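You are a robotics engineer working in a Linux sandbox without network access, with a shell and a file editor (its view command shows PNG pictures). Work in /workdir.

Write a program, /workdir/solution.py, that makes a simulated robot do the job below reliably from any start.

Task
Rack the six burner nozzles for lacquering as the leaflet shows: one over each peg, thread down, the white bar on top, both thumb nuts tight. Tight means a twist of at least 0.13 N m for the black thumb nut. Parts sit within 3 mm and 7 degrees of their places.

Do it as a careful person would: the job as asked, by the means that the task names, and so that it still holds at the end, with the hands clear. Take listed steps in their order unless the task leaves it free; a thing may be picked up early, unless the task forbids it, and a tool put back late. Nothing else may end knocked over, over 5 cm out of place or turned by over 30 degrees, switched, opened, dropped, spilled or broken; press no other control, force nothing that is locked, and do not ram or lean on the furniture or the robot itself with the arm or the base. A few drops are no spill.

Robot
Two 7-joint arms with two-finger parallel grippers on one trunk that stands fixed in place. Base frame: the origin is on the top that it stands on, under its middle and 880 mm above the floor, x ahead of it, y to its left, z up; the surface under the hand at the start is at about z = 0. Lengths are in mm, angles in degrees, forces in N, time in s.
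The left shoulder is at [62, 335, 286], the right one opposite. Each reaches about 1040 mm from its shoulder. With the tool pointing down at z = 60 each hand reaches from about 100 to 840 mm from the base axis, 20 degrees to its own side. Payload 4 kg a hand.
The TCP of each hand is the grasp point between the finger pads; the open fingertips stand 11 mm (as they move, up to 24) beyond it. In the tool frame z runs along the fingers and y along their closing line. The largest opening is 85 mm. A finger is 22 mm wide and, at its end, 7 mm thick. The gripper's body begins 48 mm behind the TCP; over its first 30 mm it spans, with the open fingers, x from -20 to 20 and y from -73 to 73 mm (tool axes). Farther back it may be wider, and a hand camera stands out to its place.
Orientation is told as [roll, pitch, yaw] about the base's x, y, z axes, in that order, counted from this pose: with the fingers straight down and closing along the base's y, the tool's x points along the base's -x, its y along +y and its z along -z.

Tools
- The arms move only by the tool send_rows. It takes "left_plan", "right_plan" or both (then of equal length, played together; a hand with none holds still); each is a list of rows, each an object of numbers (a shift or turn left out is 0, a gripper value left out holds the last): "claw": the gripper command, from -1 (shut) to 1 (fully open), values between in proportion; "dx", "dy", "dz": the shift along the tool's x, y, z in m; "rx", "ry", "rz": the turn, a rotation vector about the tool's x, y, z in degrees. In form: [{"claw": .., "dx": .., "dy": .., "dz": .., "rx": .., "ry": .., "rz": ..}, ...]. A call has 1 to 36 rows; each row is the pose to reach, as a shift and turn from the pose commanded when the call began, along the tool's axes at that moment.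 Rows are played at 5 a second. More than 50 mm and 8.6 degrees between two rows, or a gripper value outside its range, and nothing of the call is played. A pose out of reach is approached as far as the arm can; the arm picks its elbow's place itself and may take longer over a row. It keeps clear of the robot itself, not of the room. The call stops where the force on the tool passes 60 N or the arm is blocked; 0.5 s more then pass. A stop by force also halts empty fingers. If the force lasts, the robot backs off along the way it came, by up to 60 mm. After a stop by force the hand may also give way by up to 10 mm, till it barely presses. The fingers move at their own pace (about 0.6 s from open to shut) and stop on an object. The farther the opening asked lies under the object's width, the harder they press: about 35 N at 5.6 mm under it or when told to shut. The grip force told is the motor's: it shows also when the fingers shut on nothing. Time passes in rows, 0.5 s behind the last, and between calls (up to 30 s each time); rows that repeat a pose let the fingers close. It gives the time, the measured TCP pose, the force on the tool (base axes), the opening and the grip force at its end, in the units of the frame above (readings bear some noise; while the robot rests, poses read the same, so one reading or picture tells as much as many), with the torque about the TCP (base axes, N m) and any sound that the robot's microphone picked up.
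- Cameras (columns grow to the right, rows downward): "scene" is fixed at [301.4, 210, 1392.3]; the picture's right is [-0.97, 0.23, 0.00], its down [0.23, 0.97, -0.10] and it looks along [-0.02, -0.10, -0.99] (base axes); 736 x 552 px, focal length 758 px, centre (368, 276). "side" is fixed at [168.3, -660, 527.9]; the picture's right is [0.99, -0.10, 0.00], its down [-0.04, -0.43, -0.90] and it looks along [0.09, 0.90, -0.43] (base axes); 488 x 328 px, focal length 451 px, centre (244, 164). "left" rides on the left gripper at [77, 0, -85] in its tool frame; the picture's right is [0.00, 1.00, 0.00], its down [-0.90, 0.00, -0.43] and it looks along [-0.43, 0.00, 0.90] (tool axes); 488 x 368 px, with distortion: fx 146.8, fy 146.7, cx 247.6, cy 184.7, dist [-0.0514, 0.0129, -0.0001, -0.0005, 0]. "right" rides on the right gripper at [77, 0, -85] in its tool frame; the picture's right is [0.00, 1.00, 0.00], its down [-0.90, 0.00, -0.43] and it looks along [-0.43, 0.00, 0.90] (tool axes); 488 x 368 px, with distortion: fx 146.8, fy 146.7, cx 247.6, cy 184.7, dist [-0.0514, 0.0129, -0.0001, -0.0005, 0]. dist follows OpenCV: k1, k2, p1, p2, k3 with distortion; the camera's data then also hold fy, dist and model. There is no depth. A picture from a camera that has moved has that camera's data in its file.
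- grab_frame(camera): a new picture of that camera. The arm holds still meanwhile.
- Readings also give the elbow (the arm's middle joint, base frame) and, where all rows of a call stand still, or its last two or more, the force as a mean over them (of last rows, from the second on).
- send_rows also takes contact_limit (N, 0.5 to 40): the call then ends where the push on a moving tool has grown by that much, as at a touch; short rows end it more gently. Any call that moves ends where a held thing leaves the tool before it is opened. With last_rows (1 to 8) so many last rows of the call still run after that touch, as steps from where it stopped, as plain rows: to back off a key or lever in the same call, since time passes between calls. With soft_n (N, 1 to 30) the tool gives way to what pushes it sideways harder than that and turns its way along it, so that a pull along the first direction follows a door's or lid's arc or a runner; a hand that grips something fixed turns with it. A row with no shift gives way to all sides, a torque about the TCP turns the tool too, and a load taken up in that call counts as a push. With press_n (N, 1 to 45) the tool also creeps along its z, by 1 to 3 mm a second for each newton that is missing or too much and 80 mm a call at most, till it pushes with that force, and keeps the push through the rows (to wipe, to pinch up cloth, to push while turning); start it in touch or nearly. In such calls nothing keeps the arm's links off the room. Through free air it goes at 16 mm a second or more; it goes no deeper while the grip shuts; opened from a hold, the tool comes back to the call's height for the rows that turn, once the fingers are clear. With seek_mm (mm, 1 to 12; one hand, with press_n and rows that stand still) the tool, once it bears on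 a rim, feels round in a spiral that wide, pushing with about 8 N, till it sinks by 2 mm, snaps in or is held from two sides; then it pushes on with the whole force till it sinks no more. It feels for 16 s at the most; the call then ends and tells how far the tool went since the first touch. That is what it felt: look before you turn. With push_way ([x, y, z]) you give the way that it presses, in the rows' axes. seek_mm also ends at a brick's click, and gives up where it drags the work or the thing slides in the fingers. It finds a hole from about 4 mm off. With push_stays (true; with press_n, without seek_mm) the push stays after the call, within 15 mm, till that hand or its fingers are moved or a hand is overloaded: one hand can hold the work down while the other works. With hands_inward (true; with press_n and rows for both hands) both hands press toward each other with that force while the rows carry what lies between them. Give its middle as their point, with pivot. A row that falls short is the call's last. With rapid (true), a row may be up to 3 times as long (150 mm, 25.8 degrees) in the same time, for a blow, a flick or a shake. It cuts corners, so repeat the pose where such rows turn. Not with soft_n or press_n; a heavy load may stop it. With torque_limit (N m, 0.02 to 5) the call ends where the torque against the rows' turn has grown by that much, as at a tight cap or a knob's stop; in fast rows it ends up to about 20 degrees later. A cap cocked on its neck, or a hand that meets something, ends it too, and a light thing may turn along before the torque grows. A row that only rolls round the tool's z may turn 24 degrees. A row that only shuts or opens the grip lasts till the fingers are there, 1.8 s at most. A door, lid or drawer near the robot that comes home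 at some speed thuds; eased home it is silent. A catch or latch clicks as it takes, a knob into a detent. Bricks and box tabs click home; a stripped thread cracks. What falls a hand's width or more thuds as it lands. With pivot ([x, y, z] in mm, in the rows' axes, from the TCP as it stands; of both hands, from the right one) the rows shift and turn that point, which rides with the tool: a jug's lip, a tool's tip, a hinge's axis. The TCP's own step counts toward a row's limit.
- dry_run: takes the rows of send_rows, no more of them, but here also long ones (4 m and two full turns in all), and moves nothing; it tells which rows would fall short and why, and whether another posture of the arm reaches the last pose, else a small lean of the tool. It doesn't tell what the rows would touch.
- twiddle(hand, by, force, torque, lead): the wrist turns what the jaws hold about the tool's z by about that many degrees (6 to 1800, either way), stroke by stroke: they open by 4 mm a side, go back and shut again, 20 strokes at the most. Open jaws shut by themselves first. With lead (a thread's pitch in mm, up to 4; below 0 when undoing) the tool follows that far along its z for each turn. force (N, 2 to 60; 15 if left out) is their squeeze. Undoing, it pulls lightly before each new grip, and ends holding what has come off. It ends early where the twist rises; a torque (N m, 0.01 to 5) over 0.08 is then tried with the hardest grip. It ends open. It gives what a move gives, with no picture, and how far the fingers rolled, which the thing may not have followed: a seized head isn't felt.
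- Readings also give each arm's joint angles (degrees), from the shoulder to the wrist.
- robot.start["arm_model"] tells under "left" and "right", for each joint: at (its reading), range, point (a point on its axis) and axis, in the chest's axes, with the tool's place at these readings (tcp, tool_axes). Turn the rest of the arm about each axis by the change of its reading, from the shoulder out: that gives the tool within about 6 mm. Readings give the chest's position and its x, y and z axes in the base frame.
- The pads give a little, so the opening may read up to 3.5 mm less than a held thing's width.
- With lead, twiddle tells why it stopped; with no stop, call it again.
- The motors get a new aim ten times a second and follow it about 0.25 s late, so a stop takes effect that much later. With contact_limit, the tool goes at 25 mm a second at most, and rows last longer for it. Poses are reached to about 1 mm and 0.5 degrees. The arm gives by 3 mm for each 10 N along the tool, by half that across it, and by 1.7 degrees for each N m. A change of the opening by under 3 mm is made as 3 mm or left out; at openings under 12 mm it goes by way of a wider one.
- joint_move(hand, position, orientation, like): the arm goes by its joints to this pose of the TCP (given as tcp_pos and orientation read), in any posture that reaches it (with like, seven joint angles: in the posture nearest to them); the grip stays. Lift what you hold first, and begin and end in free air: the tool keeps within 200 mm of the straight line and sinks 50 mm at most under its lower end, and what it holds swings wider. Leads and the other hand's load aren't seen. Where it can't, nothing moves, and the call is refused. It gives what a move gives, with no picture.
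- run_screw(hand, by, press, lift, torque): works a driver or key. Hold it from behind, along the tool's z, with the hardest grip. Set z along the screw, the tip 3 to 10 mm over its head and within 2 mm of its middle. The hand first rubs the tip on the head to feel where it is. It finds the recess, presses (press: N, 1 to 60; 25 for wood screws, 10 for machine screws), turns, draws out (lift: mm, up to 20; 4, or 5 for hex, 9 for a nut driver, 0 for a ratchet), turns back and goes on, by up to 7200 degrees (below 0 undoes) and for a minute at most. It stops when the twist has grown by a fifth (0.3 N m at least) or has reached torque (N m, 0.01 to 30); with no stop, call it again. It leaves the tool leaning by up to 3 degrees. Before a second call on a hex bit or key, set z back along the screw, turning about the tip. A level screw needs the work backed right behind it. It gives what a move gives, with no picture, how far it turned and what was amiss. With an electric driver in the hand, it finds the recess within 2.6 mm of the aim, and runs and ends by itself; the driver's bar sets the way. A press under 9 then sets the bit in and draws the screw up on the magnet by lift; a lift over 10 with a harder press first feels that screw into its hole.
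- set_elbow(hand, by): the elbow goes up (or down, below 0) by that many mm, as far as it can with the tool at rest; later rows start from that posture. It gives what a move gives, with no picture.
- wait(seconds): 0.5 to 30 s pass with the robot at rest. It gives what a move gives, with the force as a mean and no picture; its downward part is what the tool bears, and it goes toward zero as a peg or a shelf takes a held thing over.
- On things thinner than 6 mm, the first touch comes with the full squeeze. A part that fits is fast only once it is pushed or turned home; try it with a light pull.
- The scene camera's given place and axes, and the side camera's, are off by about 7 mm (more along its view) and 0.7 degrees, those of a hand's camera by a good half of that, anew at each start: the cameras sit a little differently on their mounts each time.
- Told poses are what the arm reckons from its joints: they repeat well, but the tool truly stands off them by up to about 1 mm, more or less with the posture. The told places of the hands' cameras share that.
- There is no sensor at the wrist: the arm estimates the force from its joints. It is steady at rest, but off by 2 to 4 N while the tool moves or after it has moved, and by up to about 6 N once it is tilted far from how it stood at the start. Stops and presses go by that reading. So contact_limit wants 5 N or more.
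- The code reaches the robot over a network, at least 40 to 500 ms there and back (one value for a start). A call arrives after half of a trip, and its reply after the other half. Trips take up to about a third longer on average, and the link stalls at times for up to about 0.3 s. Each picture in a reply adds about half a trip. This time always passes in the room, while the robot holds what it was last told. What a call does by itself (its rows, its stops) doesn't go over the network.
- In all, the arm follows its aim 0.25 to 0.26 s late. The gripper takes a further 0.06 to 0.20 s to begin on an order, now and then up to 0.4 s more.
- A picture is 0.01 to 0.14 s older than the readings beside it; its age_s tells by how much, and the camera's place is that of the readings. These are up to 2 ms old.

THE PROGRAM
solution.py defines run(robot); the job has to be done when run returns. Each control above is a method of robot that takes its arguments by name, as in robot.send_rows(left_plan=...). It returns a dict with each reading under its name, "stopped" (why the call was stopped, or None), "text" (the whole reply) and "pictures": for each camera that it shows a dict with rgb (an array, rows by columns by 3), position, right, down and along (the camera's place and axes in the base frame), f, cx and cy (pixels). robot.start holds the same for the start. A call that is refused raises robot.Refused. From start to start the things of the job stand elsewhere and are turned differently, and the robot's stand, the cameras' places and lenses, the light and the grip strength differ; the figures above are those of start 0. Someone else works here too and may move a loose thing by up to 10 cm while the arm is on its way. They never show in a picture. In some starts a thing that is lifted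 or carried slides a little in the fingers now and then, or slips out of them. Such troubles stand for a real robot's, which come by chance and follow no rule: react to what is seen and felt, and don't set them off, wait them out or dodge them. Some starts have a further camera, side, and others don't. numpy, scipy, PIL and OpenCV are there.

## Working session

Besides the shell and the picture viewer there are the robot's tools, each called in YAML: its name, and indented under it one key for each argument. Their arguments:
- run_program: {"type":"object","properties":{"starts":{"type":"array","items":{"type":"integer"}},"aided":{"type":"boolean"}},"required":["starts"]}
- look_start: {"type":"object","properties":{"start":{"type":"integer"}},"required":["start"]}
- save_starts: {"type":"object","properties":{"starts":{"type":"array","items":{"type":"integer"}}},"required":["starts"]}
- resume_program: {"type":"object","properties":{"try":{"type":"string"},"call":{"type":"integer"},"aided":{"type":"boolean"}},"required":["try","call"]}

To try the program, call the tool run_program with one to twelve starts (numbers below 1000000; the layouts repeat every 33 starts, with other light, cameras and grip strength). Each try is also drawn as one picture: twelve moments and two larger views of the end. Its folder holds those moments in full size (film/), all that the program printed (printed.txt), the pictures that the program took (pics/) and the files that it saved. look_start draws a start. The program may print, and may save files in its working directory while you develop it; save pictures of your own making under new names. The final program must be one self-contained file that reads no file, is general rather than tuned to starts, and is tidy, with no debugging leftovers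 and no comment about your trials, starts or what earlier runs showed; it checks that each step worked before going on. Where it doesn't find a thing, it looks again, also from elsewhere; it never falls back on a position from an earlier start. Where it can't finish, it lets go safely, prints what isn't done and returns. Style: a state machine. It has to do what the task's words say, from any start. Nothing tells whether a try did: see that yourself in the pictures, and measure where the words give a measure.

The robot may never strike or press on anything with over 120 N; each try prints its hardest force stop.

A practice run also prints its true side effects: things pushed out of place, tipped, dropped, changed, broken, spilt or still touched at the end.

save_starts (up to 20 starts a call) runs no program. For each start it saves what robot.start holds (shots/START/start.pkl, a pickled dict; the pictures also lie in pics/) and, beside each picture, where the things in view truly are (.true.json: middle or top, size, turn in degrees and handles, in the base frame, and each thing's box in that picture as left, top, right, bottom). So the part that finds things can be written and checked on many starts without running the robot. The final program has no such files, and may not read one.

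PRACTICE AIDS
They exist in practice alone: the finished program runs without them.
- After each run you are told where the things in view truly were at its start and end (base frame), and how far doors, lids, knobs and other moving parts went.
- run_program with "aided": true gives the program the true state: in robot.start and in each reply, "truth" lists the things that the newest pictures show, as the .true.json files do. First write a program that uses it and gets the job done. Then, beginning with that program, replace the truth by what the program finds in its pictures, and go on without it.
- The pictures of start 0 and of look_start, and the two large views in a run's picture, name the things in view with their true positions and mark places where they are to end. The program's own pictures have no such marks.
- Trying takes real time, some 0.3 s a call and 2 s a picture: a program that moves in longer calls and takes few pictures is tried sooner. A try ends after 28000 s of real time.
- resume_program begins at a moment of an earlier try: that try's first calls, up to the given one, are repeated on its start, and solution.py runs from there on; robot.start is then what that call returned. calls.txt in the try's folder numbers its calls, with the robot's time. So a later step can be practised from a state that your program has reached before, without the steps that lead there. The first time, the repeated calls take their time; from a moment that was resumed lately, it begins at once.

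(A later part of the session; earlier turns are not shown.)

View /workdir/v/a.png

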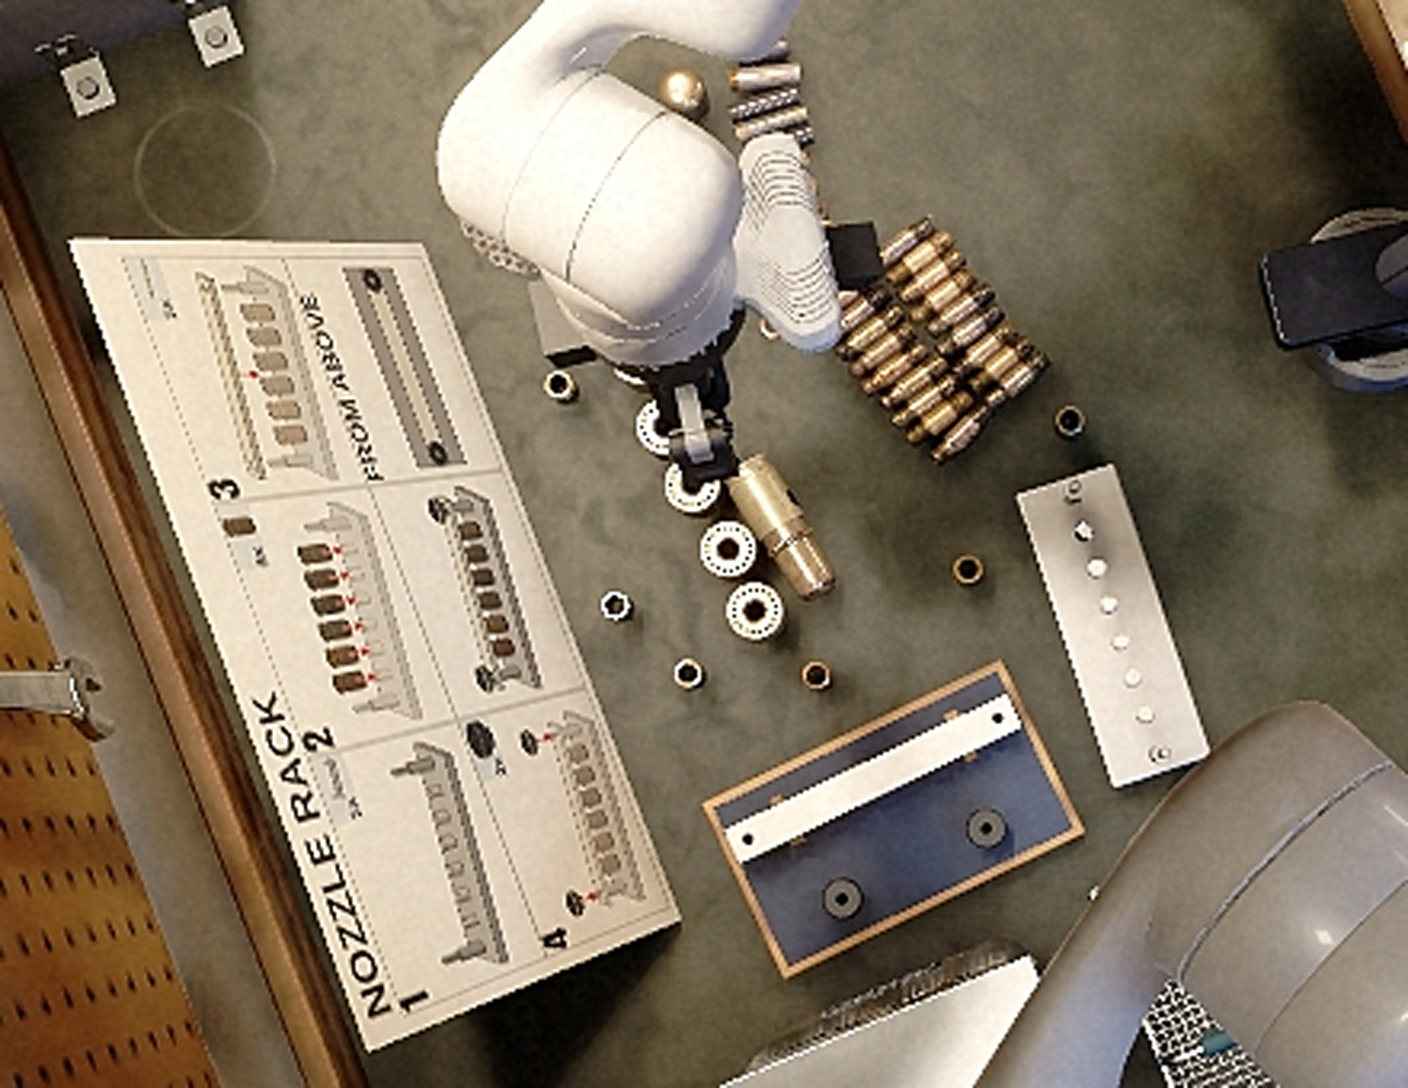

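View /workdir/v/b.png

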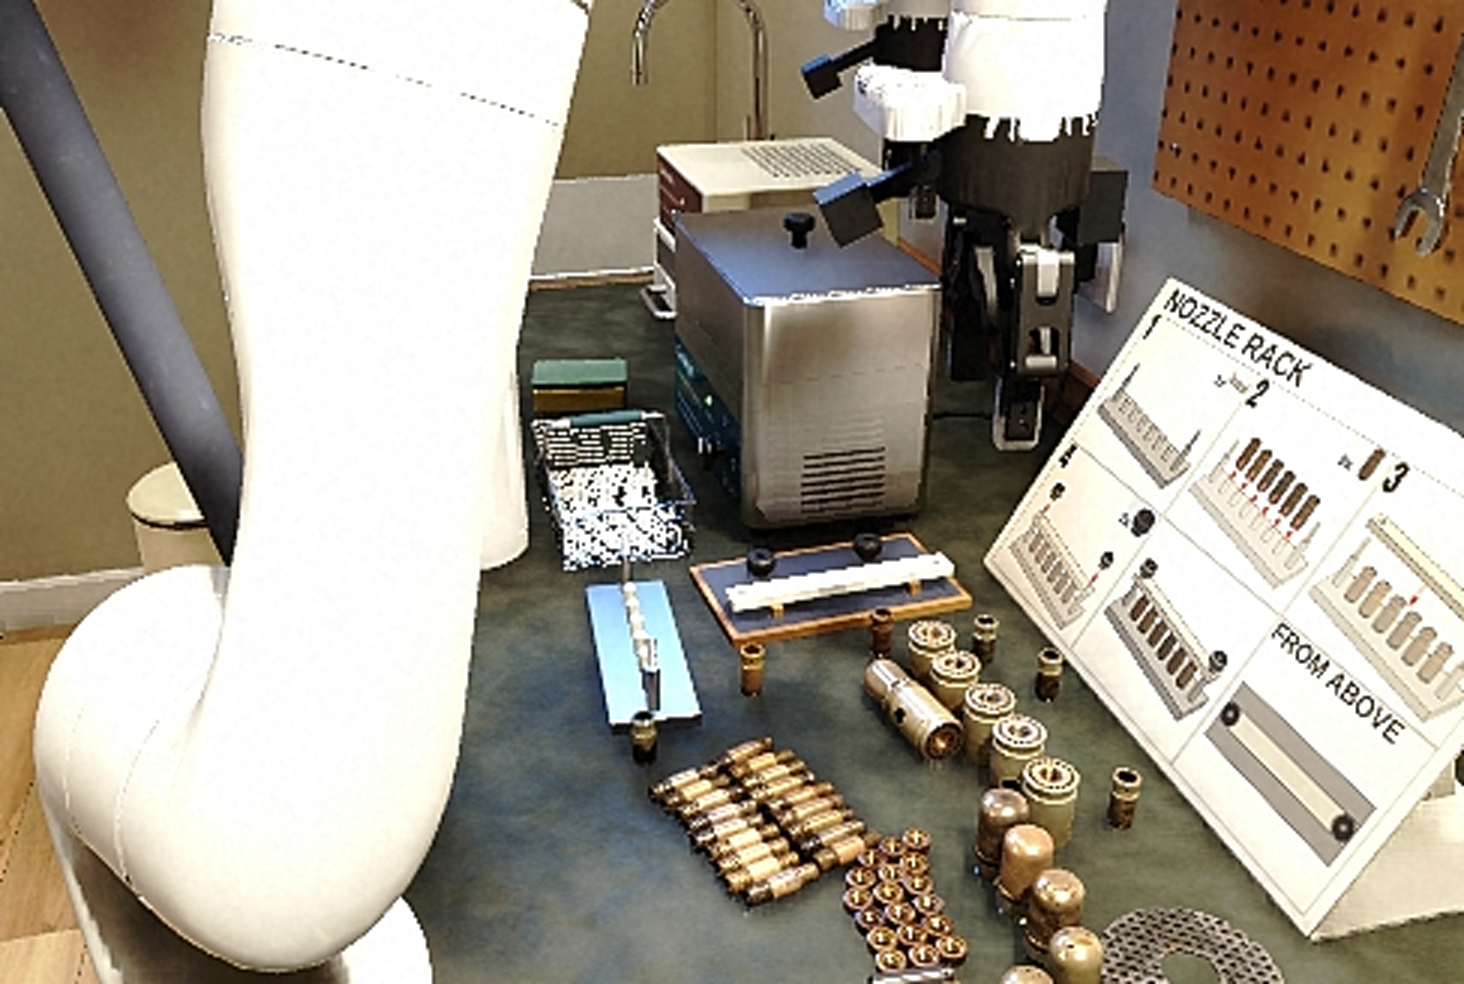

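View /workdir/v/sc0.png

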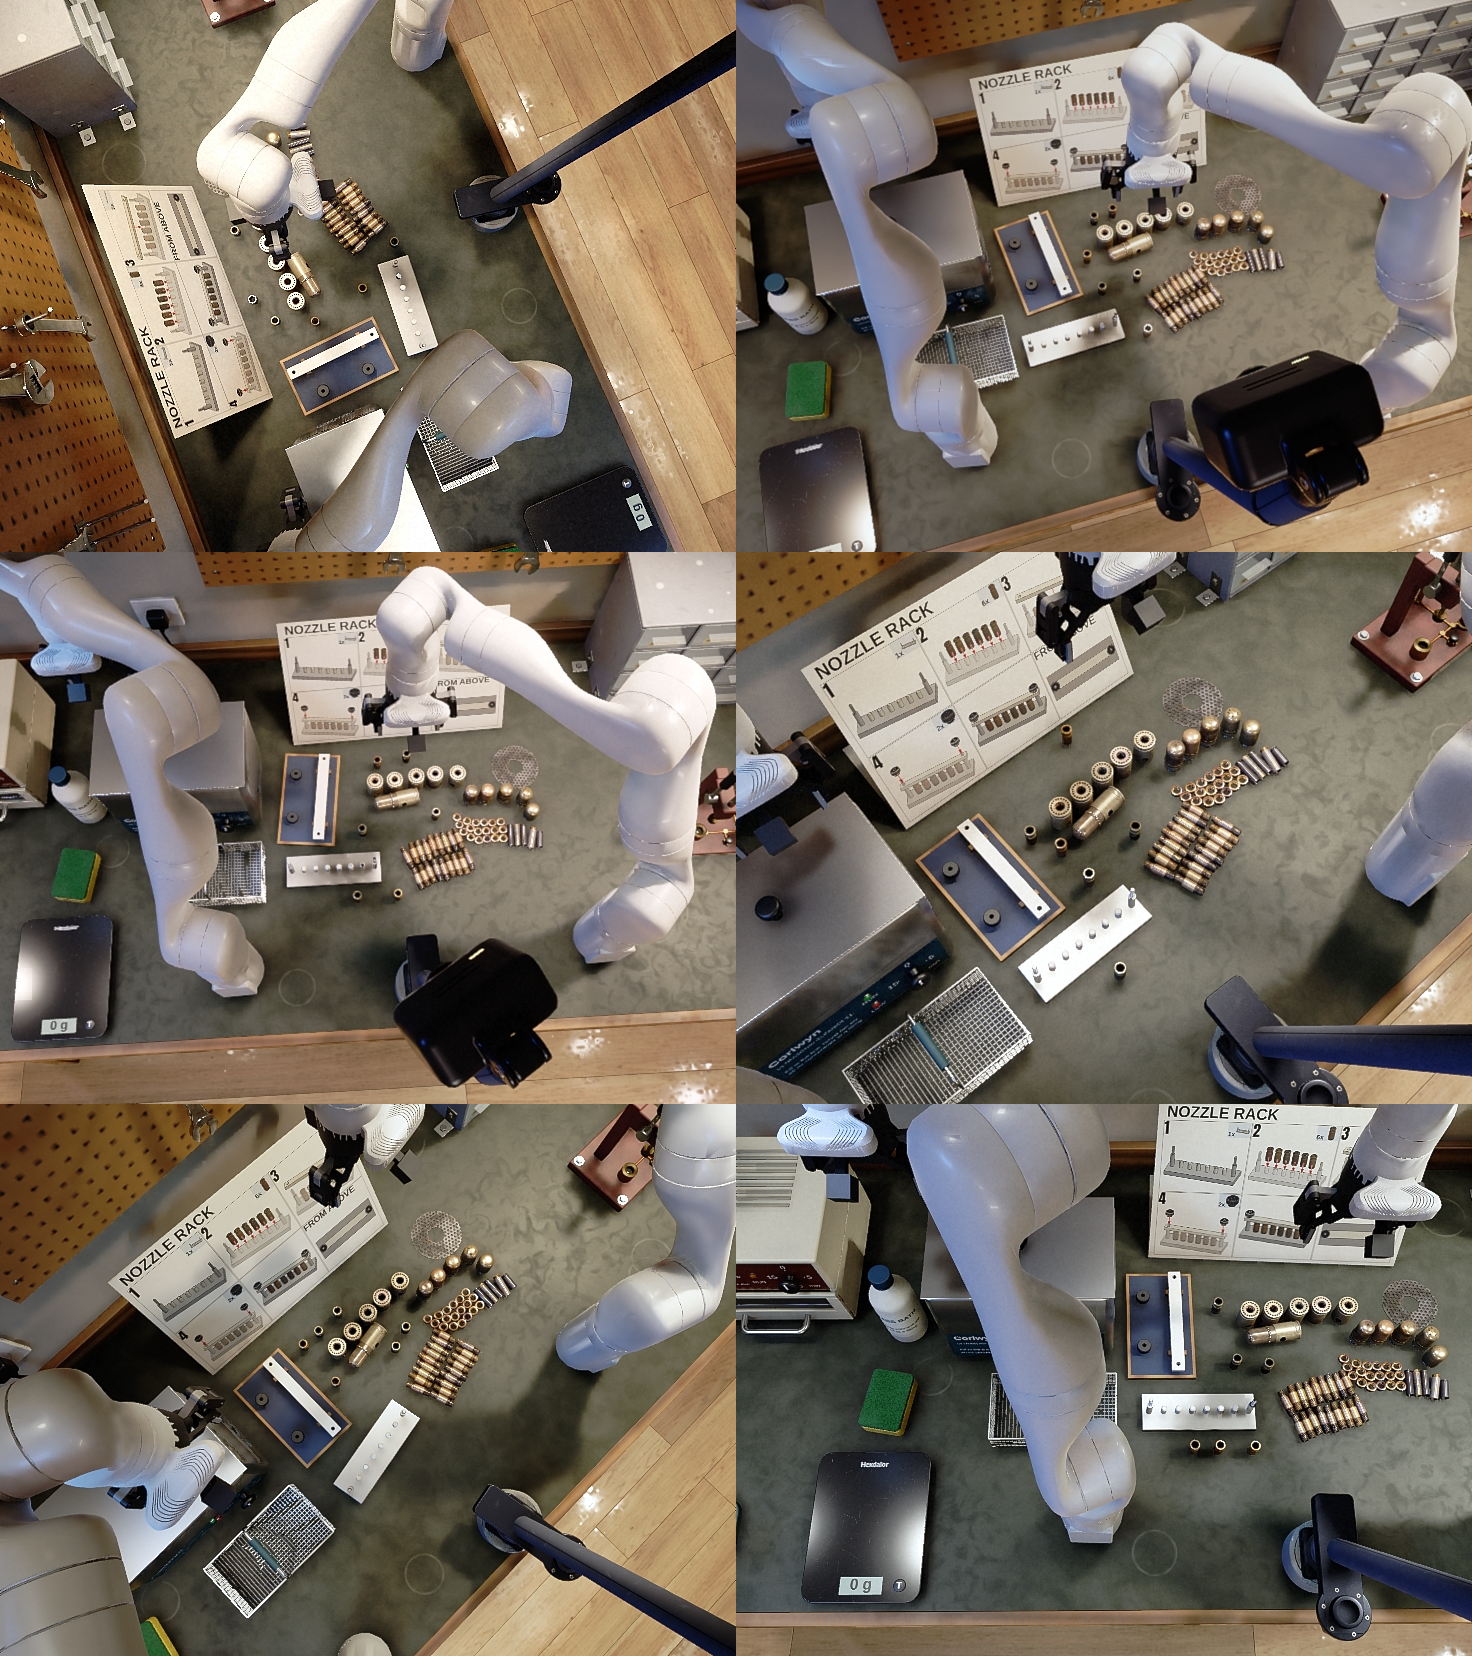

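```bash
cd /workdir; cat > tab.py <<'E'
import json,pickle,collections
import numpy as np
names=collections.Counter()
for i in range(33):
    d=pickle.load(open(f'shots/{i}/start.pkl','rb'))
    th={}
    for c in d['pictures']:
        for t in json.load(open(f'shots/{i}/pics/000_{c}.true.json'))['things']:
            if 'centre' not in t: print('   ??',t); continue
            th[(t['name'],tuple(t['centre']))]=t
    for k in th: names[k[0]]+=1
    g=lambda n:[t for k,t in sorted(th.items()) if k[0]==n]
    f=lambda t:'(%d,%d,%d|%d%s)'%(*t['centre'],t.get('yaw',0),'' if not t.get('tilt') else ' T%d'%t['tilt'])
    print(i,len(d['pictures']),'R',*map(f,g('steel lacquering rack')),'B',*map(f,g('white keeper bar')),'N',*map(f,g('black thumb nut')),'C',*map(f,g('ultrasonic cleaner')))
    print('     ',*['(%d,%d%s)'%(*t['centre'][:2],'' if not t['tilt'] and t['centre'][2]==17 else ' z%d T%d'%(t['centre'][2],t['tilt'])) for t in g('burner nozzle')], 'L',d['left_tcp_pos'],'R',d['right_tcp_pos'],'cam',d['pictures']['scene']['position'].round())
print(names)
E
python3 tab.py
```

```text
0 4 R (190,147,33|-85) B (344,200,23|12) N (289,242,17|102) (377,262,17|102) C (344,444,105|-81)
      (188,29) (265,98) (362,137) (432,119) (463,72) (467,-59) L [438.2, 447.3, 251.4] R [375.7, -19.7, 263.0] cam [ 301.  210. 1392.]
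1 4 R (225,141,33|-77) B (387,173,23|17) N (329,211,17|107) (415,237,17|107) C (361,418,105|-80)
      (222,8) (310,82) (330,16) (376,104) (456,85) (468,48) L [485.6, 466.7, 269.0] R [375.8, 6.6, 250.6] cam [-213.  138. 1305.]
2 4 R (231,144,33|-92) B (376,156,23|-8) N (339,214,17|82) (428,202,17|82) C (415,403,105|-92)
      (168,28) (171,103) (300,83) (319,-60) (438,41) (446,-17) L [483.5, 470.3, 333.1] R [375.9, -4.0, 292.0] cam [-168.   85. 1370.]
3 4 R (235,73,33|-87) B (381,102,23|4) N (332,152,17|94) (422,159,17|94) C (398,345,105|-87)
      (175,63) (301,18) (319,-75) (359,22) (400,43) (502,-92) L [460.1, 289.7, 263.3] R [446.8, -111.0, 280.1] cam [-23. 235. 949.]
4 4 R (246,36,33|-89) B (406,37,23|-10) N (370,97,17|80) (459,81,17|80) C (476,279,105|-100)
      (324,-129) (330,-168) (373,-18) (444,-120) (450,-72) (457,-38) L [427.5, 169.5, 324.8] R [487.1, -241.3, 281.3] cam [241.  50. 991.]
5 4 R (219,168,33|-88) B (370,202,23|2) N (324,254,17|92) (414,256,17|92) C
      (158,177) (159,86) (159,139) (295,57) (302,107) (401,133) L [383.3, 586.2, 351.6] R [376.4, 12.2, 275.7] cam [-131.  315. 1039.]
6 4 R (206,79,33|-90) B (362,102,23|-1) N (318,156,17|89) (408,155,17|89) C (388,337,105|-91)
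      (110,59) (277,45) (284,-40) (338,37) (430,-164) (447,-80) L [490.7, 233.2, 301.0] R [441.0, -129.5, 304.8] cam [ 26.  57. 981.]
7 4 R (230,122,33|-75) B (381,188,23|7) N (330,236,17|97) (420,247,17|97) C (375,425,105|-83)
      (349,116) (411,132) (459,74) (471,138) (489,-81) (498,17) L [485.1, 425.8, 283.5] R [375.1, -25.3, 315.1] cam [ 360.  306. 1001.]
8 4 R (214,203,33|-85) B (361,230,23|7) N (310,277,17|97) (399,288,17|97) C (355,466,105|-83)
      (159,156) (183,64) (223,85) (339,152) (352,-3) (428,141) L [482.6, 514.7, 304.1] R [376.3, 14.8, 301.8] cam [ -85.  116. 1015.]
9 4 R (194,261,33|-84) B (336,315,23|7) N (285,362,17|97) (375,373,17|97) C (332,551,105|-83)
      (144,177) (303,242) (426,226) (428,107) (451,149) (467,42) L [423.3, 566.3, 269.9] R [375.6, 15.7, 335.2] cam [   8.  218. 1036.]
10 4 R (266,86,33|-95) B (420,103,23|-5) N (380,160,17|85) (469,152,17|85) C
      (203,72) (213,-24) (329,-61) (347,-122) (390,29) (479,9) L [396.3, 233.1, 340.2] R [437.5, -142.3, 259.0] cam [ 32. 165. 955.]
11 4 R (227,139,33|-76) B (381,166,23|6) N (331,214,17|96) (421,223,17|96) C (381,402,105|-84)
      (302,98) (344,102) (367,-74) (403,90) (457,54) (470,-6) L [451.9, 456.0, 260.7] R [458.0, -38.3, 259.9] cam [-43. 152. 993.]
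12 4 R (204,83,33|-100) B (369,84,23|-4) N (328,140,17|86) (418,134,17|86) C (407,317,105|-94)
      (268,17) (279,-43) (309,-151) (400,24) (429,-183) (434,-107) L [488.1, 239.7, 272.5] R [490.7, -234.9, 310.3] cam [  70. -138.  984.]
13 4 R (263,128,33|-98) B (411,99,23|-8) N (374,158,17|82) (463,145,17|82) C (470,345,105|-98)
      (165,100) (220,13) (334,-66) (346,-134) (448,-62) (472,25) L [464.3, 283.7, 261.6] R [448.9, -99.9, 263.3] cam [ 199.  115. 1022.]
14 4 R (222,106,33|-94) B (387,146,23|-3) N (344,201,17|87) (434,197,17|87) C
      (298,6) (306,51) (336,-84) (362,76) (446,-7) (464,-57) L [450.6, 304.6, 346.9] R [438.4, -140.9, 244.3] cam [-49. -64. 965.]
15 4 R (200,189,33|-91) B (346,222,23|3) N (298,273,17|93) (388,278,17|93) C (355,458,105|-87)
      (263,126) (267,84) (285,35) (313,142) (412,106) (430,-76) L [388.1, 381.0, 306.0] R [374.7, 35.3, 335.6] cam [  68.  116. 1004.]
16 4 R (275,173,33|-98) B (420,173,23|-8) N (383,231,17|82) (472,219,17|82) C
      (188,67) (336,117) (344,-49) (459,-29) (481,48) (487,-89) L [424.1, 340.6, 344.2] R [375.9, -8.1, 257.1] cam [ 228.  331. 1015.]
17 4 R (177,341,33|-81) B (340,387,23|9) N (287,433,17|99) (376,447,17|99) C
      (258,298) (266,250) (288,213) (296,297) (331,319) (421,269) L [407.3, 492.1, 309.0] R [375.8, 21.5, 290.5] cam [ 82.   3. 952.]
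18 4 R (178,289,33|-76) B (334,346,23|6) N (284,394,17|96) (373,403,17|96) C (333,582,105|-84)
      (279,262) (284,186) (293,165) (295,130) (331,271) (415,185) L [370.0, 572.8, 351.8] R [372.5, 55.3, 304.7] cam [-67. 121. 978.]
19 4 R (244,62,33|-90) B (412,87,23|-6) N (373,144,17|84) (462,135,17|84) C (458,319,105|-96)
      (316,7) (357,10) (435,11) (471,-49) (476,-128) (479,-7) L [511.7, 362.6, 304.9] R [369.1, -71.7, 348.7] cam [ 409.  108. 1044.]
20 4 R (248,123,33|-92) B (396,121,23|0) N (351,174,17|90) (441,175,17|90) C (429,362,105|-91)
      (195,-18) (295,4) (321,-33) (339,55) (455,55) (466,-107) L [520.0, 363.4, 306.8] R [451.9, -84.7, 291.1] cam [ 14.  49. 994.]
21 4 R (239,139,33|-82) B (385,189,23|8) N (334,235,17|98) (423,247,17|98) C (377,425,105|-82)
      (177,121) (307,116) (316,73) (336,37) (364,-53) (414,118) L [455.2, 431.3, 304.8] R [375.2, 24.0, 294.3] cam [-110.  138. 1001.]
22 4 R (214,164,33|-86) B (364,189,23|3) N (317,240,17|93) (406,244,17|93) C (372,439,105|-86)
      (152,103) (185,44) (276,116) (287,76) (333,123) (465,123) L [408.0, 475.6, 287.9] R [372.3, 54.7, 344.6] cam [-88.  32. 974.]
23 4 R (231,116,33|-84) B (380,161,23|6) N (330,209,17|96) (420,218,17|96) C (380,397,105|-84)
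      (177,137) (302,90) (315,37) (382,98) (433,91) (476,55) L [489.1, 393.0, 247.4] R [376.0, -14.6, 275.4] cam [  75.   77. 1046.]
24 4 R (193,191,33|-85) B (337,224,23|5) N (288,273,17|95) (378,281,17|95) C (339,467,105|-81)
      (269,144) (293,84) (327,15) (360,-32) (445,118) (463,50) L [426.3, 465.4, 250.7] R [376.3, 0.4, 350.8] cam [   4.  177. 1011.]
25 4 R (259,66,33|-97) B (413,78,23|-7) N (375,136,17|83) (464,125,17|83) C (464,308,105|-97)
      (202,58) (311,-17) (407,9) (466,-106) (480,-165) (492,-3) L [501.5, 209.6, 270.9] R [433.9, -153.0, 263.6] cam [-95.  50. 961.]
26 4 R (215,118,33|-79) B (356,188,23|10) N (302,233,17|100) (391,248,17|100) C (355,426,105|-79)
      (320,121) (326,35) (375,-43) (380,-61) (403,136) (449,116) L [446.0, 470.7, 310.8] R [453.0, -76.2, 346.0] cam [  56.  140. 1045.]
27 4 R (228,157,33|-88) B (379,185,23|0) N (334,238,17|90) (424,239,17|90) C (401,420,105|-90)
      (167,132) (304,127) (310,57) (343,102) (390,123) (450,88) L [400.5, 367.2, 300.3] R [375.7, -21.9, 306.0] cam [ 313.   39. 1024.]
28 4 R (216,69,33|-92) B (363,81,23|0) N (318,134,17|90) (408,134,17|90) C (391,320,105|-92)
      (142,-50) (293,-111) (305,10) (357,17) (429,-93) (452,-30) L [425.6, 174.2, 324.3] R [481.5, -251.6, 294.8] cam [ -45.  340. 1281.]
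29 4 R (252,114,33|-111) B (414,118,23|-9) N (378,178,17|81) (467,163,17|81) C
      (315,24) (342,61) (405,42) (447,-112) (453,31) (471,-59) L [388.3, 246.6, 344.8] R [454.9, -68.3, 252.6] cam [ 64.  -8. 984.]
30 4 R (226,144,33|-88) B (379,190,23|4) N (330,239,17|94) (420,246,17|94) C (386,426,105|-86)
      (302,54) (315,20) (343,111) (397,130) (453,9) (459,50) L [511.8, 437.9, 267.9] R [376.1, -6.7, 253.0] cam [  21.  116. 1009.]
31 4 R (239,120,33|-87) B (389,158,23|3) N (341,208,17|93) (431,213,17|93) C (400,393,105|-87)
      (178,136) (324,89) (367,-79) (415,91) (468,100) (469,60) L [521.2, 458.6, 258.3] R [452.2, -84.1, 267.2] cam [-82.  76. 975.]
32 4 R (223,163,33|-80) B (360,213,23|9) N (307,258,17|99) (395,272,17|99) C
      (180,78) (306,140) (329,36) (363,146) (451,91) (467,43) L [456.2, 480.5, 347.9] R [376.3, 24.8, 275.6] cam [ 385.  193. 1042.]
Counter({'burner nozzle': 198, 'black thumb nut': 66, 'air chamber': 65, 'steel lacquering rack': 33, 'white keeper bar': 33, 'cleaner lid': 33, 'ultrasonic cleaner': 26, 'ultrasonic cleaner plug': 18, 'lid': 13, 'domed cap': 10, 'cleaner timer': 9, '17 mm spanner': 6, 'ultrasonic cleaner cord': 6, 'nozzle rack leaflet': 5, '19 mm spanner': 4, 'bottle of cleaning concentrate': 2, 'short domed cap': 1})
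```

```bash
cd /workdir; cat > base.py <<'E'
import numpy as np, cv2, pickle
from scipy.spatial.transform import Rotation as Rot
R0 = np.diag([-1.0, 1.0, -1.0])
def R_of(o): return Rot.from_euler('xyz', o, degrees=True).as_matrix() @ R0
def rz(a): return Rot.from_euler('z', a, degrees=True).as_matrix()
class Arm:
    def __init__(s, robot, side):
        s.robot, s.side = robot, side; s.last = robot.start; s.claw=None
    @property
    def p(s): return np.array(s.last[s.side+'_tcp_pos'], float)
    @property
    def R(s): return R_of(s.last[s.side+'_orientation'])
    def go(s, p=None, R=None, claw=None, step=40., turn=8., hold=0, **kw):
        p = s.p if p is None else np.array(p, float); R = s.R if R is None else R
        while True:
            d = s.R.T @ (p - s.p); rv = Rot.from_matrix(s.R.T @ R).as_rotvec(degrees=True)
            n = int(max(1, np.ceil(np.linalg.norm(d)/step), np.ceil(np.linalg.norm(rv)/turn)))
            m = min(n, 36-hold); rows=[]
            for i in list(range(1, m+1))+[m]*hold:
                t=i/n; r=dict(dx=d[0]*t/1e3, dy=d[1]*t/1e3, dz=d[2]*t/1e3, rx=rv[0]*t, ry=rv[1]*t, rz=rv[2]*t)
                if claw is not None: r['claw']=claw
                rows.append({k:float(v) for k,v in r.items()})
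            s.last = s.robot.send_rows(**{s.side+'_plan': rows}, **kw)
            if m==n or s.last['stopped']: return s.last
def things(r, name): return [t for t in r['truth'] if t['name']==name]
E
cat > ex1.py <<'E'
def run(robot):
    print(robot.start.keys())
    tr=robot.start['truth']; print(type(tr)); print(tr if not isinstance(tr,list) else tr[:3])
    A=Arm(robot,'right')
    S=robot.start
    rack=things(S,'steel lacquering rack')[0]; c=np.array(rack['centre'])
    log=[]
    def go(p,o,**k):
        r=A.go(p,R_of(o),**k); print(p,o,'->',r['right_tcp_pos'],r['right_orientation'],r['stopped'],list(r['pictures']), r['right_joint angles'])
        log.append(dict(r)); return r
    r=go([330,60,200],[0,0,0]); print(r['text'])
    go([c[0]+20,c[1],120],[0,0,5])
    go([c[0]+50,c[1],75],[0,0,5])
    go([c[0]+50,c[1]+40,75],[0,0,5])
    go([c[0]+50,c[1]-40,75],[0,0,5])
    go([c[0]-10,c[1]-75,100],[0,0,5])
    go([265,98,100],[0,0,5])
    go([265,98,62],[0,0,5])
    go([265,98,40],[0,0,5])
    go([265,98,110],[0,0,5])
    go([300,180,110],[0,0,5])
    go([340,200,70],[0,0,12])
    go([340,200,170],[0,0,0])
    go([480,80,200],[0,0,0])
    go([480,80,200],[0,-20,0])
    go([480,-40,200],[0,-20,0])
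    pickle.dump(log,open('log.pkl','wb'))
E
cat base.py ex1.py > solution.py
```

```text
(no output)
```

run_program:
  starts: [0]
  aided: true

```text
start 0: the program ran to its end; ended at 23 s after 16 calls; force stops 0; side effects: none; picture: runs/003_start0/film.png
truly, at the start (base frame, mm): steel lacquering rack middle [190.0, 147.0, 33.0], turned -85.0 degrees; burner nozzle middle [362.0, 137.0, 17.0], turned -60.0 degrees; burner nozzle middle [265.0, 98.0, 17.0], turned 28.0 degrees; burner nozzle middle [432.0, 119.0, 17.0], turned 54.0 degrees; burner nozzle middle [188.0, 29.0, 17.0], turned -164.0 degrees; burner nozzle middle [463.0, 72.0, 17.0], turned 91.0 degrees; burner nozzle middle [467.0, -59.0, 17.0], turned 122.0 degrees; white keeper bar middle [344.0, 200.0, 23.0], turned 12.0 degrees; black thumb nut middle [289.0, 242.0, 17.0], turned 102.0 degrees; black thumb nut middle [377.0, 262.0, 17.0], turned 102.0 degrees; cleaner lid middle [344.0, 444.0, 223.0], turned -81.0 degrees; ultrasonic cleaner middle [344.0, 444.0, 105.0], turned -81.0 degrees; ultrasonic cleaner plug middle [632.0, 531.0, 170.0], turned -81.0 degrees; air chamber middle [414.0, -20.0, 21.0], turned -26.0 degrees; air chamber middle [405.0, 16.0, 21.0], turned 11.0 degrees; domed cap middle [383.0, -92.0, 26.0], turned -81.0 degrees
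truly, at the end (base frame, mm): steel lacquering rack middle [190.0, 147.0, 33.0], turned -85.0 degrees; burner nozzle middle [362.0, 137.0, 17.0], turned -60.0 degrees; burner nozzle middle [265.0, 98.0, 17.0], turned 28.0 degrees; burner nozzle middle [432.0, 119.0, 17.0], turned 54.0 degrees; burner nozzle middle [188.0, 29.0, 17.0], turned -164.0 degrees; burner nozzle middle [463.0, 72.0, 17.0], turned 91.0 degrees; burner nozzle middle [467.0, -59.0, 17.0], turned 122.0 degrees; white keeper bar middle [344.0, 200.0, 23.0], turned 12.0 degrees; black thumb nut middle [289.0, 242.0, 17.0], turned 102.0 degrees; black thumb nut middle [377.0, 262.0, 17.0], turned 102.0 degrees; cleaner lid middle [344.0, 444.0, 223.0], turned -81.0 degrees; air chamber middle [419.0, -63.0, 21.0], turned -114.0 degrees; nozzle rack leaflet middle [585.0, 57.0, 115.0], turned -82.0 degrees; air chamber middle [414.0, -20.0, 21.0], turned -26.0 degrees; ultrasonic cleaner middle [344.0, 444.0, 105.0], turned -81.0 degrees; air chamber middle [405.0, 16.0, 21.0], turned 11.0 degrees
truly, parts that move: cleaner timer turns from 0 (shut) to 270 (open) degrees: 0 at the start, 0 to 0 on the way, 0 at the end
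t_gripper_width: 85.2
left_grasp_force: 0.0
left_joint angles: [24.1, 20.6, 56.4, 100.7, -18.4, 68.6, -142.4]
left_elbow: [203.2, 275.1, 678.1]
right_tcp_pos: [329.4, 60.2, 199.9]
right_orientation: [-0.1, 0.0, -0.1]
right_force: [-0.9, -4.0, 1.8]
right_moment: [0.6, -0.05, -0.09]
right_gripper_width: 85.2
right_grasp_force: 0.0
right_joint angles: [51.4, 28.2, -5.8, 90.0, 3.2, 62.1, 121.9]
right_elbow: [188.1, -177.8, 657.0]
right joints allow a turn about the tool's z of: [350.0, -100.0]
chest position: [0.0, 0.1, 285.8]
chest axes: [[1.0, 0.0, 0.0], [0.0, 1.0, 0.0], [0.0, 0.0, 1.0]]
[np.float64(210.0), np.float64(147.0), 120] [0, 0, 5] -> [209.5, 146.4, 119.7] [0.2, -0.1, 5.2] None [] [68.0, 37.0, -7.0, 91.4, 5.3, 51.7, 108.4]
[np.float64(240.0), np.float64(147.0), 75] [0, 0, 5] -> [240.6, 147.0, 75.7] [-0.2, 0.2, 5.2] None [] [64.7, 42.3, -7.1, 90.8, 6.3, 47.6, 111.0]
[np.float64(240.0), np.float64(187.0), 75] [0, 0, 5] -> [240.3, 187.4, 75.4] [0.2, 0.1, 4.7] None [] [67.3, 45.9, -5.8, 82.6, 5.2, 51.6, 110.2]
[np.float64(240.0), np.float64(107.0), 75] [0, 0, 5] -> [240.0, 106.2, 74.7] [0.0, -0.3, 5.2] None [] [63.0, 38.5, -7.0, 99.4, 6.8, 42.4, 111.7]
[np.float64(180.0), np.float64(72.0), 100] [0, 0, 5] -> [179.4, 72.1, 100.6] [-0.1, -0.2, 4.7] None [] [68.9, 30.9, -6.3, 108.4, 5.3, 40.9, 106.3]
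[265, 98, 100] [0, 0, 5] -> [266.0, 98.8, 98.9] [-0.1, 0.5, 5.2] None [] [58.7, 36.8, -8.0, 96.9, 5.9, 47.0, 116.0]
[265, 98, 62] [0, 0, 5] -> [265.3, 98.4, 62.2] [0.0, -0.2, 5.2] None [] [60.6, 40.0, -5.8, 99.3, 6.0, 40.8, 115.6]
[265, 98, 40] [0, 0, 5] -> [264.0, 98.1, 39.7] [0.2, 0.2, 4.6] None [] [60.3, 42.4, -6.0, 100.2, 6.1, 37.7, 115.1]
[265, 98, 110] [0, 0, 5] -> [265.2, 97.4, 110.2] [0.1, -0.3, 5.2] None [] [59.2, 35.2, -7.7, 97.2, 6.3, 47.7, 115.4]
[300, 180, 110] [0, 0, 5] -> [299.7, 180.6, 108.8] [-0.5, 0.1, 5.1] None [] [61.2, 45.5, -6.7, 76.1, 5.8, 59.2, 116.2]
[340, 200, 70] [0, 0, 12] -> [340.6, 200.1, 70.7] [0.1, 0.1, 11.7] None [] [57.7, 52.6, -8.6, 69.2, 7.8, 58.8, 124.7]
[340, 200, 170] [0, 0, 0] -> [339.4, 198.9, 169.3] [0.1, 0.0, 0.0] None [] [59.4, 45.8, -5.5, 63.1, 4.1, 71.2, 115.5]
[480, 80, 200] [0, 0, 0] -> [479.7, 81.8, 200.7] [0.1, 0.1, 0.1] None [] [41.8, 42.9, -5.3, 62.9, 3.6, 74.3, 133.4]
[480, 80, 200] [0, -20, 0] -> [480.4, 79.6, 200.2] [0.1, -20.2, -0.2] None [] [54.0, 34.0, 2.7, 83.2, 18.4, 51.5, 117.7]
[480, -40, 200] [0, -20, 0] -> [479.9, -40.5, 199.8] [0.2, -20.2, -0.1] None [] [45.0, 23.6, 3.5, 101.6, 18.2, 41.0, 125.7]
```

```bash
cd /workdir; cat runs/003_start0/printed.txt | head -8 | cut -c1-900; ls runs/003_start0; sed -i "s/        log.append(dict(r)); return r/        g=robot.grab_frame(camera='right'); log.append(dict(g)); return g/" ex1.py; cat base.py ex1.py > solution.py
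```

```text
dict_keys(['stopped', 'text', 'clock', 'left_tcp_pos', 'left_orientation', 'left_force', 'left_moment', 'left_gripper_width', 'left_grasp_force', 'left_joint angles', 'left_elbow', 'right_tcp_pos', 'right_orientation', 'right_force', 'right_moment', 'right_gripper_width', 'right_grasp_force', 'right_joint angles', 'right_elbow', 'chest position', 'chest axes', 'truth', 'pictures', 'arm_model'])
<class 'list'>
[{'name': 'steel lacquering rack', 'centre': [190.0, 147.0, 33.0], 'size': [178.0, 60.0, 66.0], 'yaw': -85.0, 'tilt': 0, 'foot_top_z': [0.0, 66.0]}, {'name': 'burner nozzle', 'centre': [362.0, 137.0, 17.0], 'size': [16.0, 16.0, 34.0], 'yaw': -60.0, 'tilt': 0, 'foot_top_z': [0.0, 34.0]}, {'name': 'burner nozzle', 'centre': [265.0, 98.0, 17.0], 'size': [16.0, 16.0, 34.0], 'yaw': 28.0, 'tilt': 0, 'foot_top_z': [0.0, 34.0]}]
[330, 60, 200] [0, 0, 0] -> [329.4, 60.2, 199.9] [-0.1, 0.0, -0.1] None [] [51.4, 28.2, -5.8, 90.0, 3.2, 62.1, 121.9]
clock: 1.4
left_tcp_pos: [438.2, 447.4, 251.3]
left_orientation: [0.0, 0.1, -0.1]
left_force: [0.0, 0.0, 0.0]
calls.txt
film
film.png
log.pkl
pics
printed.txt
solution.py
```

run_program:
  starts: [0]
  aided: true

```text
start 0: the program ran to its end; ended at 29 s after 32 calls; force stops 0; side effects: none; picture: runs/004_start0/film.png
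truly, at the start (base frame, mm): steel lacquering rack middle [190.0, 147.0, 33.0], turned -85.0 degrees; burner nozzle middle [362.0, 137.0, 17.0], turned -60.0 degrees; burner nozzle middle [265.0, 98.0, 17.0], turned 28.0 degrees; burner nozzle middle [432.0, 119.0, 17.0], turned 54.0 degrees; burner nozzle middle [188.0, 29.0, 17.0], turned -164.0 degrees; burner nozzle middle [463.0, 72.0, 17.0], turned 91.0 degrees; burner nozzle middle [467.0, -59.0, 17.0], turned 122.0 degrees; white keeper bar middle [344.0, 200.0, 23.0], turned 12.0 degrees; black thumb nut middle [289.0, 242.0, 17.0], turned 102.0 degrees; black thumb nut middle [377.0, 262.0, 17.0], turned 102.0 degrees; cleaner lid middle [344.0, 444.0, 223.0], turned -81.0 degrees; ultrasonic cleaner middle [344.0, 444.0, 105.0], turned -81.0 degrees; ultrasonic cleaner plug middle [632.0, 531.0, 170.0], turned -81.0 degrees; air chamber middle [414.0, -20.0, 21.0], turned -26.0 degrees; air chamber middle [405.0, 16.0, 21.0], turned 11.0 degrees; domed cap middle [383.0, -92.0, 26.0], turned -81.0 degrees
truly, at the end (base frame, mm): steel lacquering rack middle [190.0, 147.0, 33.0], turned -85.0 degrees; burner nozzle middle [362.0, 137.0, 17.0], turned -60.0 degrees; burner nozzle middle [265.0, 98.0, 17.0], turned 28.0 degrees; burner nozzle middle [432.0, 119.0, 17.0], turned 54.0 degrees; burner nozzle middle [188.0, 29.0, 17.0], turned -164.0 degrees; burner nozzle middle [463.0, 72.0, 17.0], turned 91.0 degrees; burner nozzle middle [467.0, -59.0, 17.0], turned 122.0 degrees; white keeper bar middle [344.0, 200.0, 23.0], turned 12.0 degrees; black thumb nut middle [289.0, 242.0, 17.0], turned 102.0 degrees; black thumb nut middle [377.0, 262.0, 17.0], turned 102.0 degrees; cleaner lid middle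 [344.0, 444.0, 223.0], turned -81.0 degrees; air chamber middle [419.0, -63.0, 21.0], turned -114.0 degrees; air chamber middle [414.0, -20.0, 21.0], turned -26.0 degrees; nozzle rack leaflet middle [585.0, 57.0, 115.0], turned -82.0 degrees; ultrasonic cleaner middle [344.0, 444.0, 105.0], turned -81.0 degrees; air chamber middle [405.0, 16.0, 21.0], turned 11.0 degrees
truly, parts that move: cleaner timer turns from 0 (shut) to 270 (open) degrees: 0 at the start, 0 to 0 on the way, 0 at the end
', 'pictures', 'arm_model'])
<class 'list'>
[{'name': 'steel lacquering rack', 'centre': [190.0, 147.0, 33.0], 'size': [178.0, 60.0, 66.0], 'yaw': -85.0, 'tilt': 0, 'foot_top_z': [0.0, 66.0]}, {'name': 'burner nozzle', 'centre': [362.0, 137.0, 17.0], 'size': [16.0, 16.0, 34.0], 'yaw': -60.0, 'tilt': 0, 'foot_top_z': [0.0, 34.0]}, {'name': 'burner nozzle', 'centre': [265.0, 98.0, 17.0], 'size': [16.0, 16.0, 34.0], 'yaw': 28.0, 'tilt': 0, 'foot_top_z': [0.0, 34.0]}]
[330, 60, 200] [0, 0, 0] -> [329.4, 60.2, 199.9] [-0.1, 0.0, -0.1] None [] [51.4, 28.2, -5.8, 90.0, 3.2, 62.1, 121.9]
taken
[np.float64(210.0), np.float64(147.0), 120] [0, 0, 5] -> [209.9, 146.7, 120.1] [0.2, 0.0, 5.2] None [] [67.9, 37.0, -7.0, 91.2, 5.3, 52.0, 108.4]
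[np.float64(240.0), np.float64(147.0), 75] [0, 0, 5] -> [240.9, 146.4, 74.7] [0.0, 0.1, 5.2] None [] [64.6, 42.2, -7.1, 91.1, 6.4, 47.1, 110.9]
[np.float64(240.0), np.float64(187.0), 75] [0, 0, 5] -> [240.1, 187.5, 75.6] [-0.1, 0.0, 4.7] None [] [67.5, 46.0, -5.6, 82.3, 5.1, 52.0, 110.1]
[np.float64(240.0), np.float64(107.0), 75] [0, 0, 5] -> [239.6, 106.5, 74.7] [0.2, -0.1, 5.2] None [] [62.8, 38.5, -7.1, 99.5, 6.6, 42.3, 111.9]
[np.float64(180.0), np.float64(72.0), 100] [0, 0, 5] -> [179.9, 72.2, 100.1] [0.0, -0.1, 5.1] None [] [68.7, 30.9, -6.4, 108.4, 5.2, 40.8, 106.9]
[265, 98, 100] [0, 0, 5] -> [265.9, 97.9, 99.6] [-0.1, 0.1, 4.6] None [] [59.3, 36.5, -7.4, 97.2, 6.0, 46.9, 115.2]
[265, 98, 62] [0, 0, 5] -> [263.9, 98.0, 62.2] [-0.1, 0.0, 5.1] None [] [60.6, 40.0, -5.9, 99.2, 5.8, 41.1, 115.6]
[265, 98, 40] [0, 0, 5] -> [265.2, 98.0, 40.0] [-0.1, 0.0, 5.1] None [] [60.5, 42.5, -5.8, 99.8, 6.4, 38.1, 115.2]
[265, 98, 110] [0, 0, 5] -> [265.4, 97.3, 110.2] [0.0, -0.1, 5.1] None [] [59.1, 35.4, -7.8, 97.0, 6.2, 48.0, 115.5]
[300, 180, 110] [0, 0, 5] -> [299.7, 180.9, 109.2] [-0.3, 0.1, 5.1] None [] [61.0, 45.4, -6.9, 76.3, 5.8, 58.9, 116.2]
[340, 200, 70] [0, 0, 12] -> [340.4, 199.2, 70.8] [0.4, 0.2, 11.4] None [] [58.2, 52.2, -7.3, 69.8, 6.3, 58.2, 125.5]
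[340, 200, 170] [0, 0, 0] -> [339.1, 200.2, 170.2] [0.2, -0.4, 0.2] None [] [59.5, 45.7, -5.8, 63.1, 4.6, 71.0, 115.2]
[480, 80, 200] [0, 0, 0] -> [480.7, 80.1, 199.7] [0.0, 0.4, 0.4] None [] [41.1, 43.2, -6.1, 62.6, 4.0, 74.7, 133.8]
[480, 80, 200] [0, -20, 0] -> [481.2, 80.3, 200.4] [0.1, -20.1, -0.3] None [] [53.5, 34.3, 1.9, 82.7, 18.7, 52.0, 117.5]
[480, -40, 200] [0, -20, 0] -> [478.6, -40.4, 199.9] [-0.2, -20.0, -0.1] None [] [45.0, 23.7, 3.1, 101.3, 18.7, 41.7, 125.0]
```

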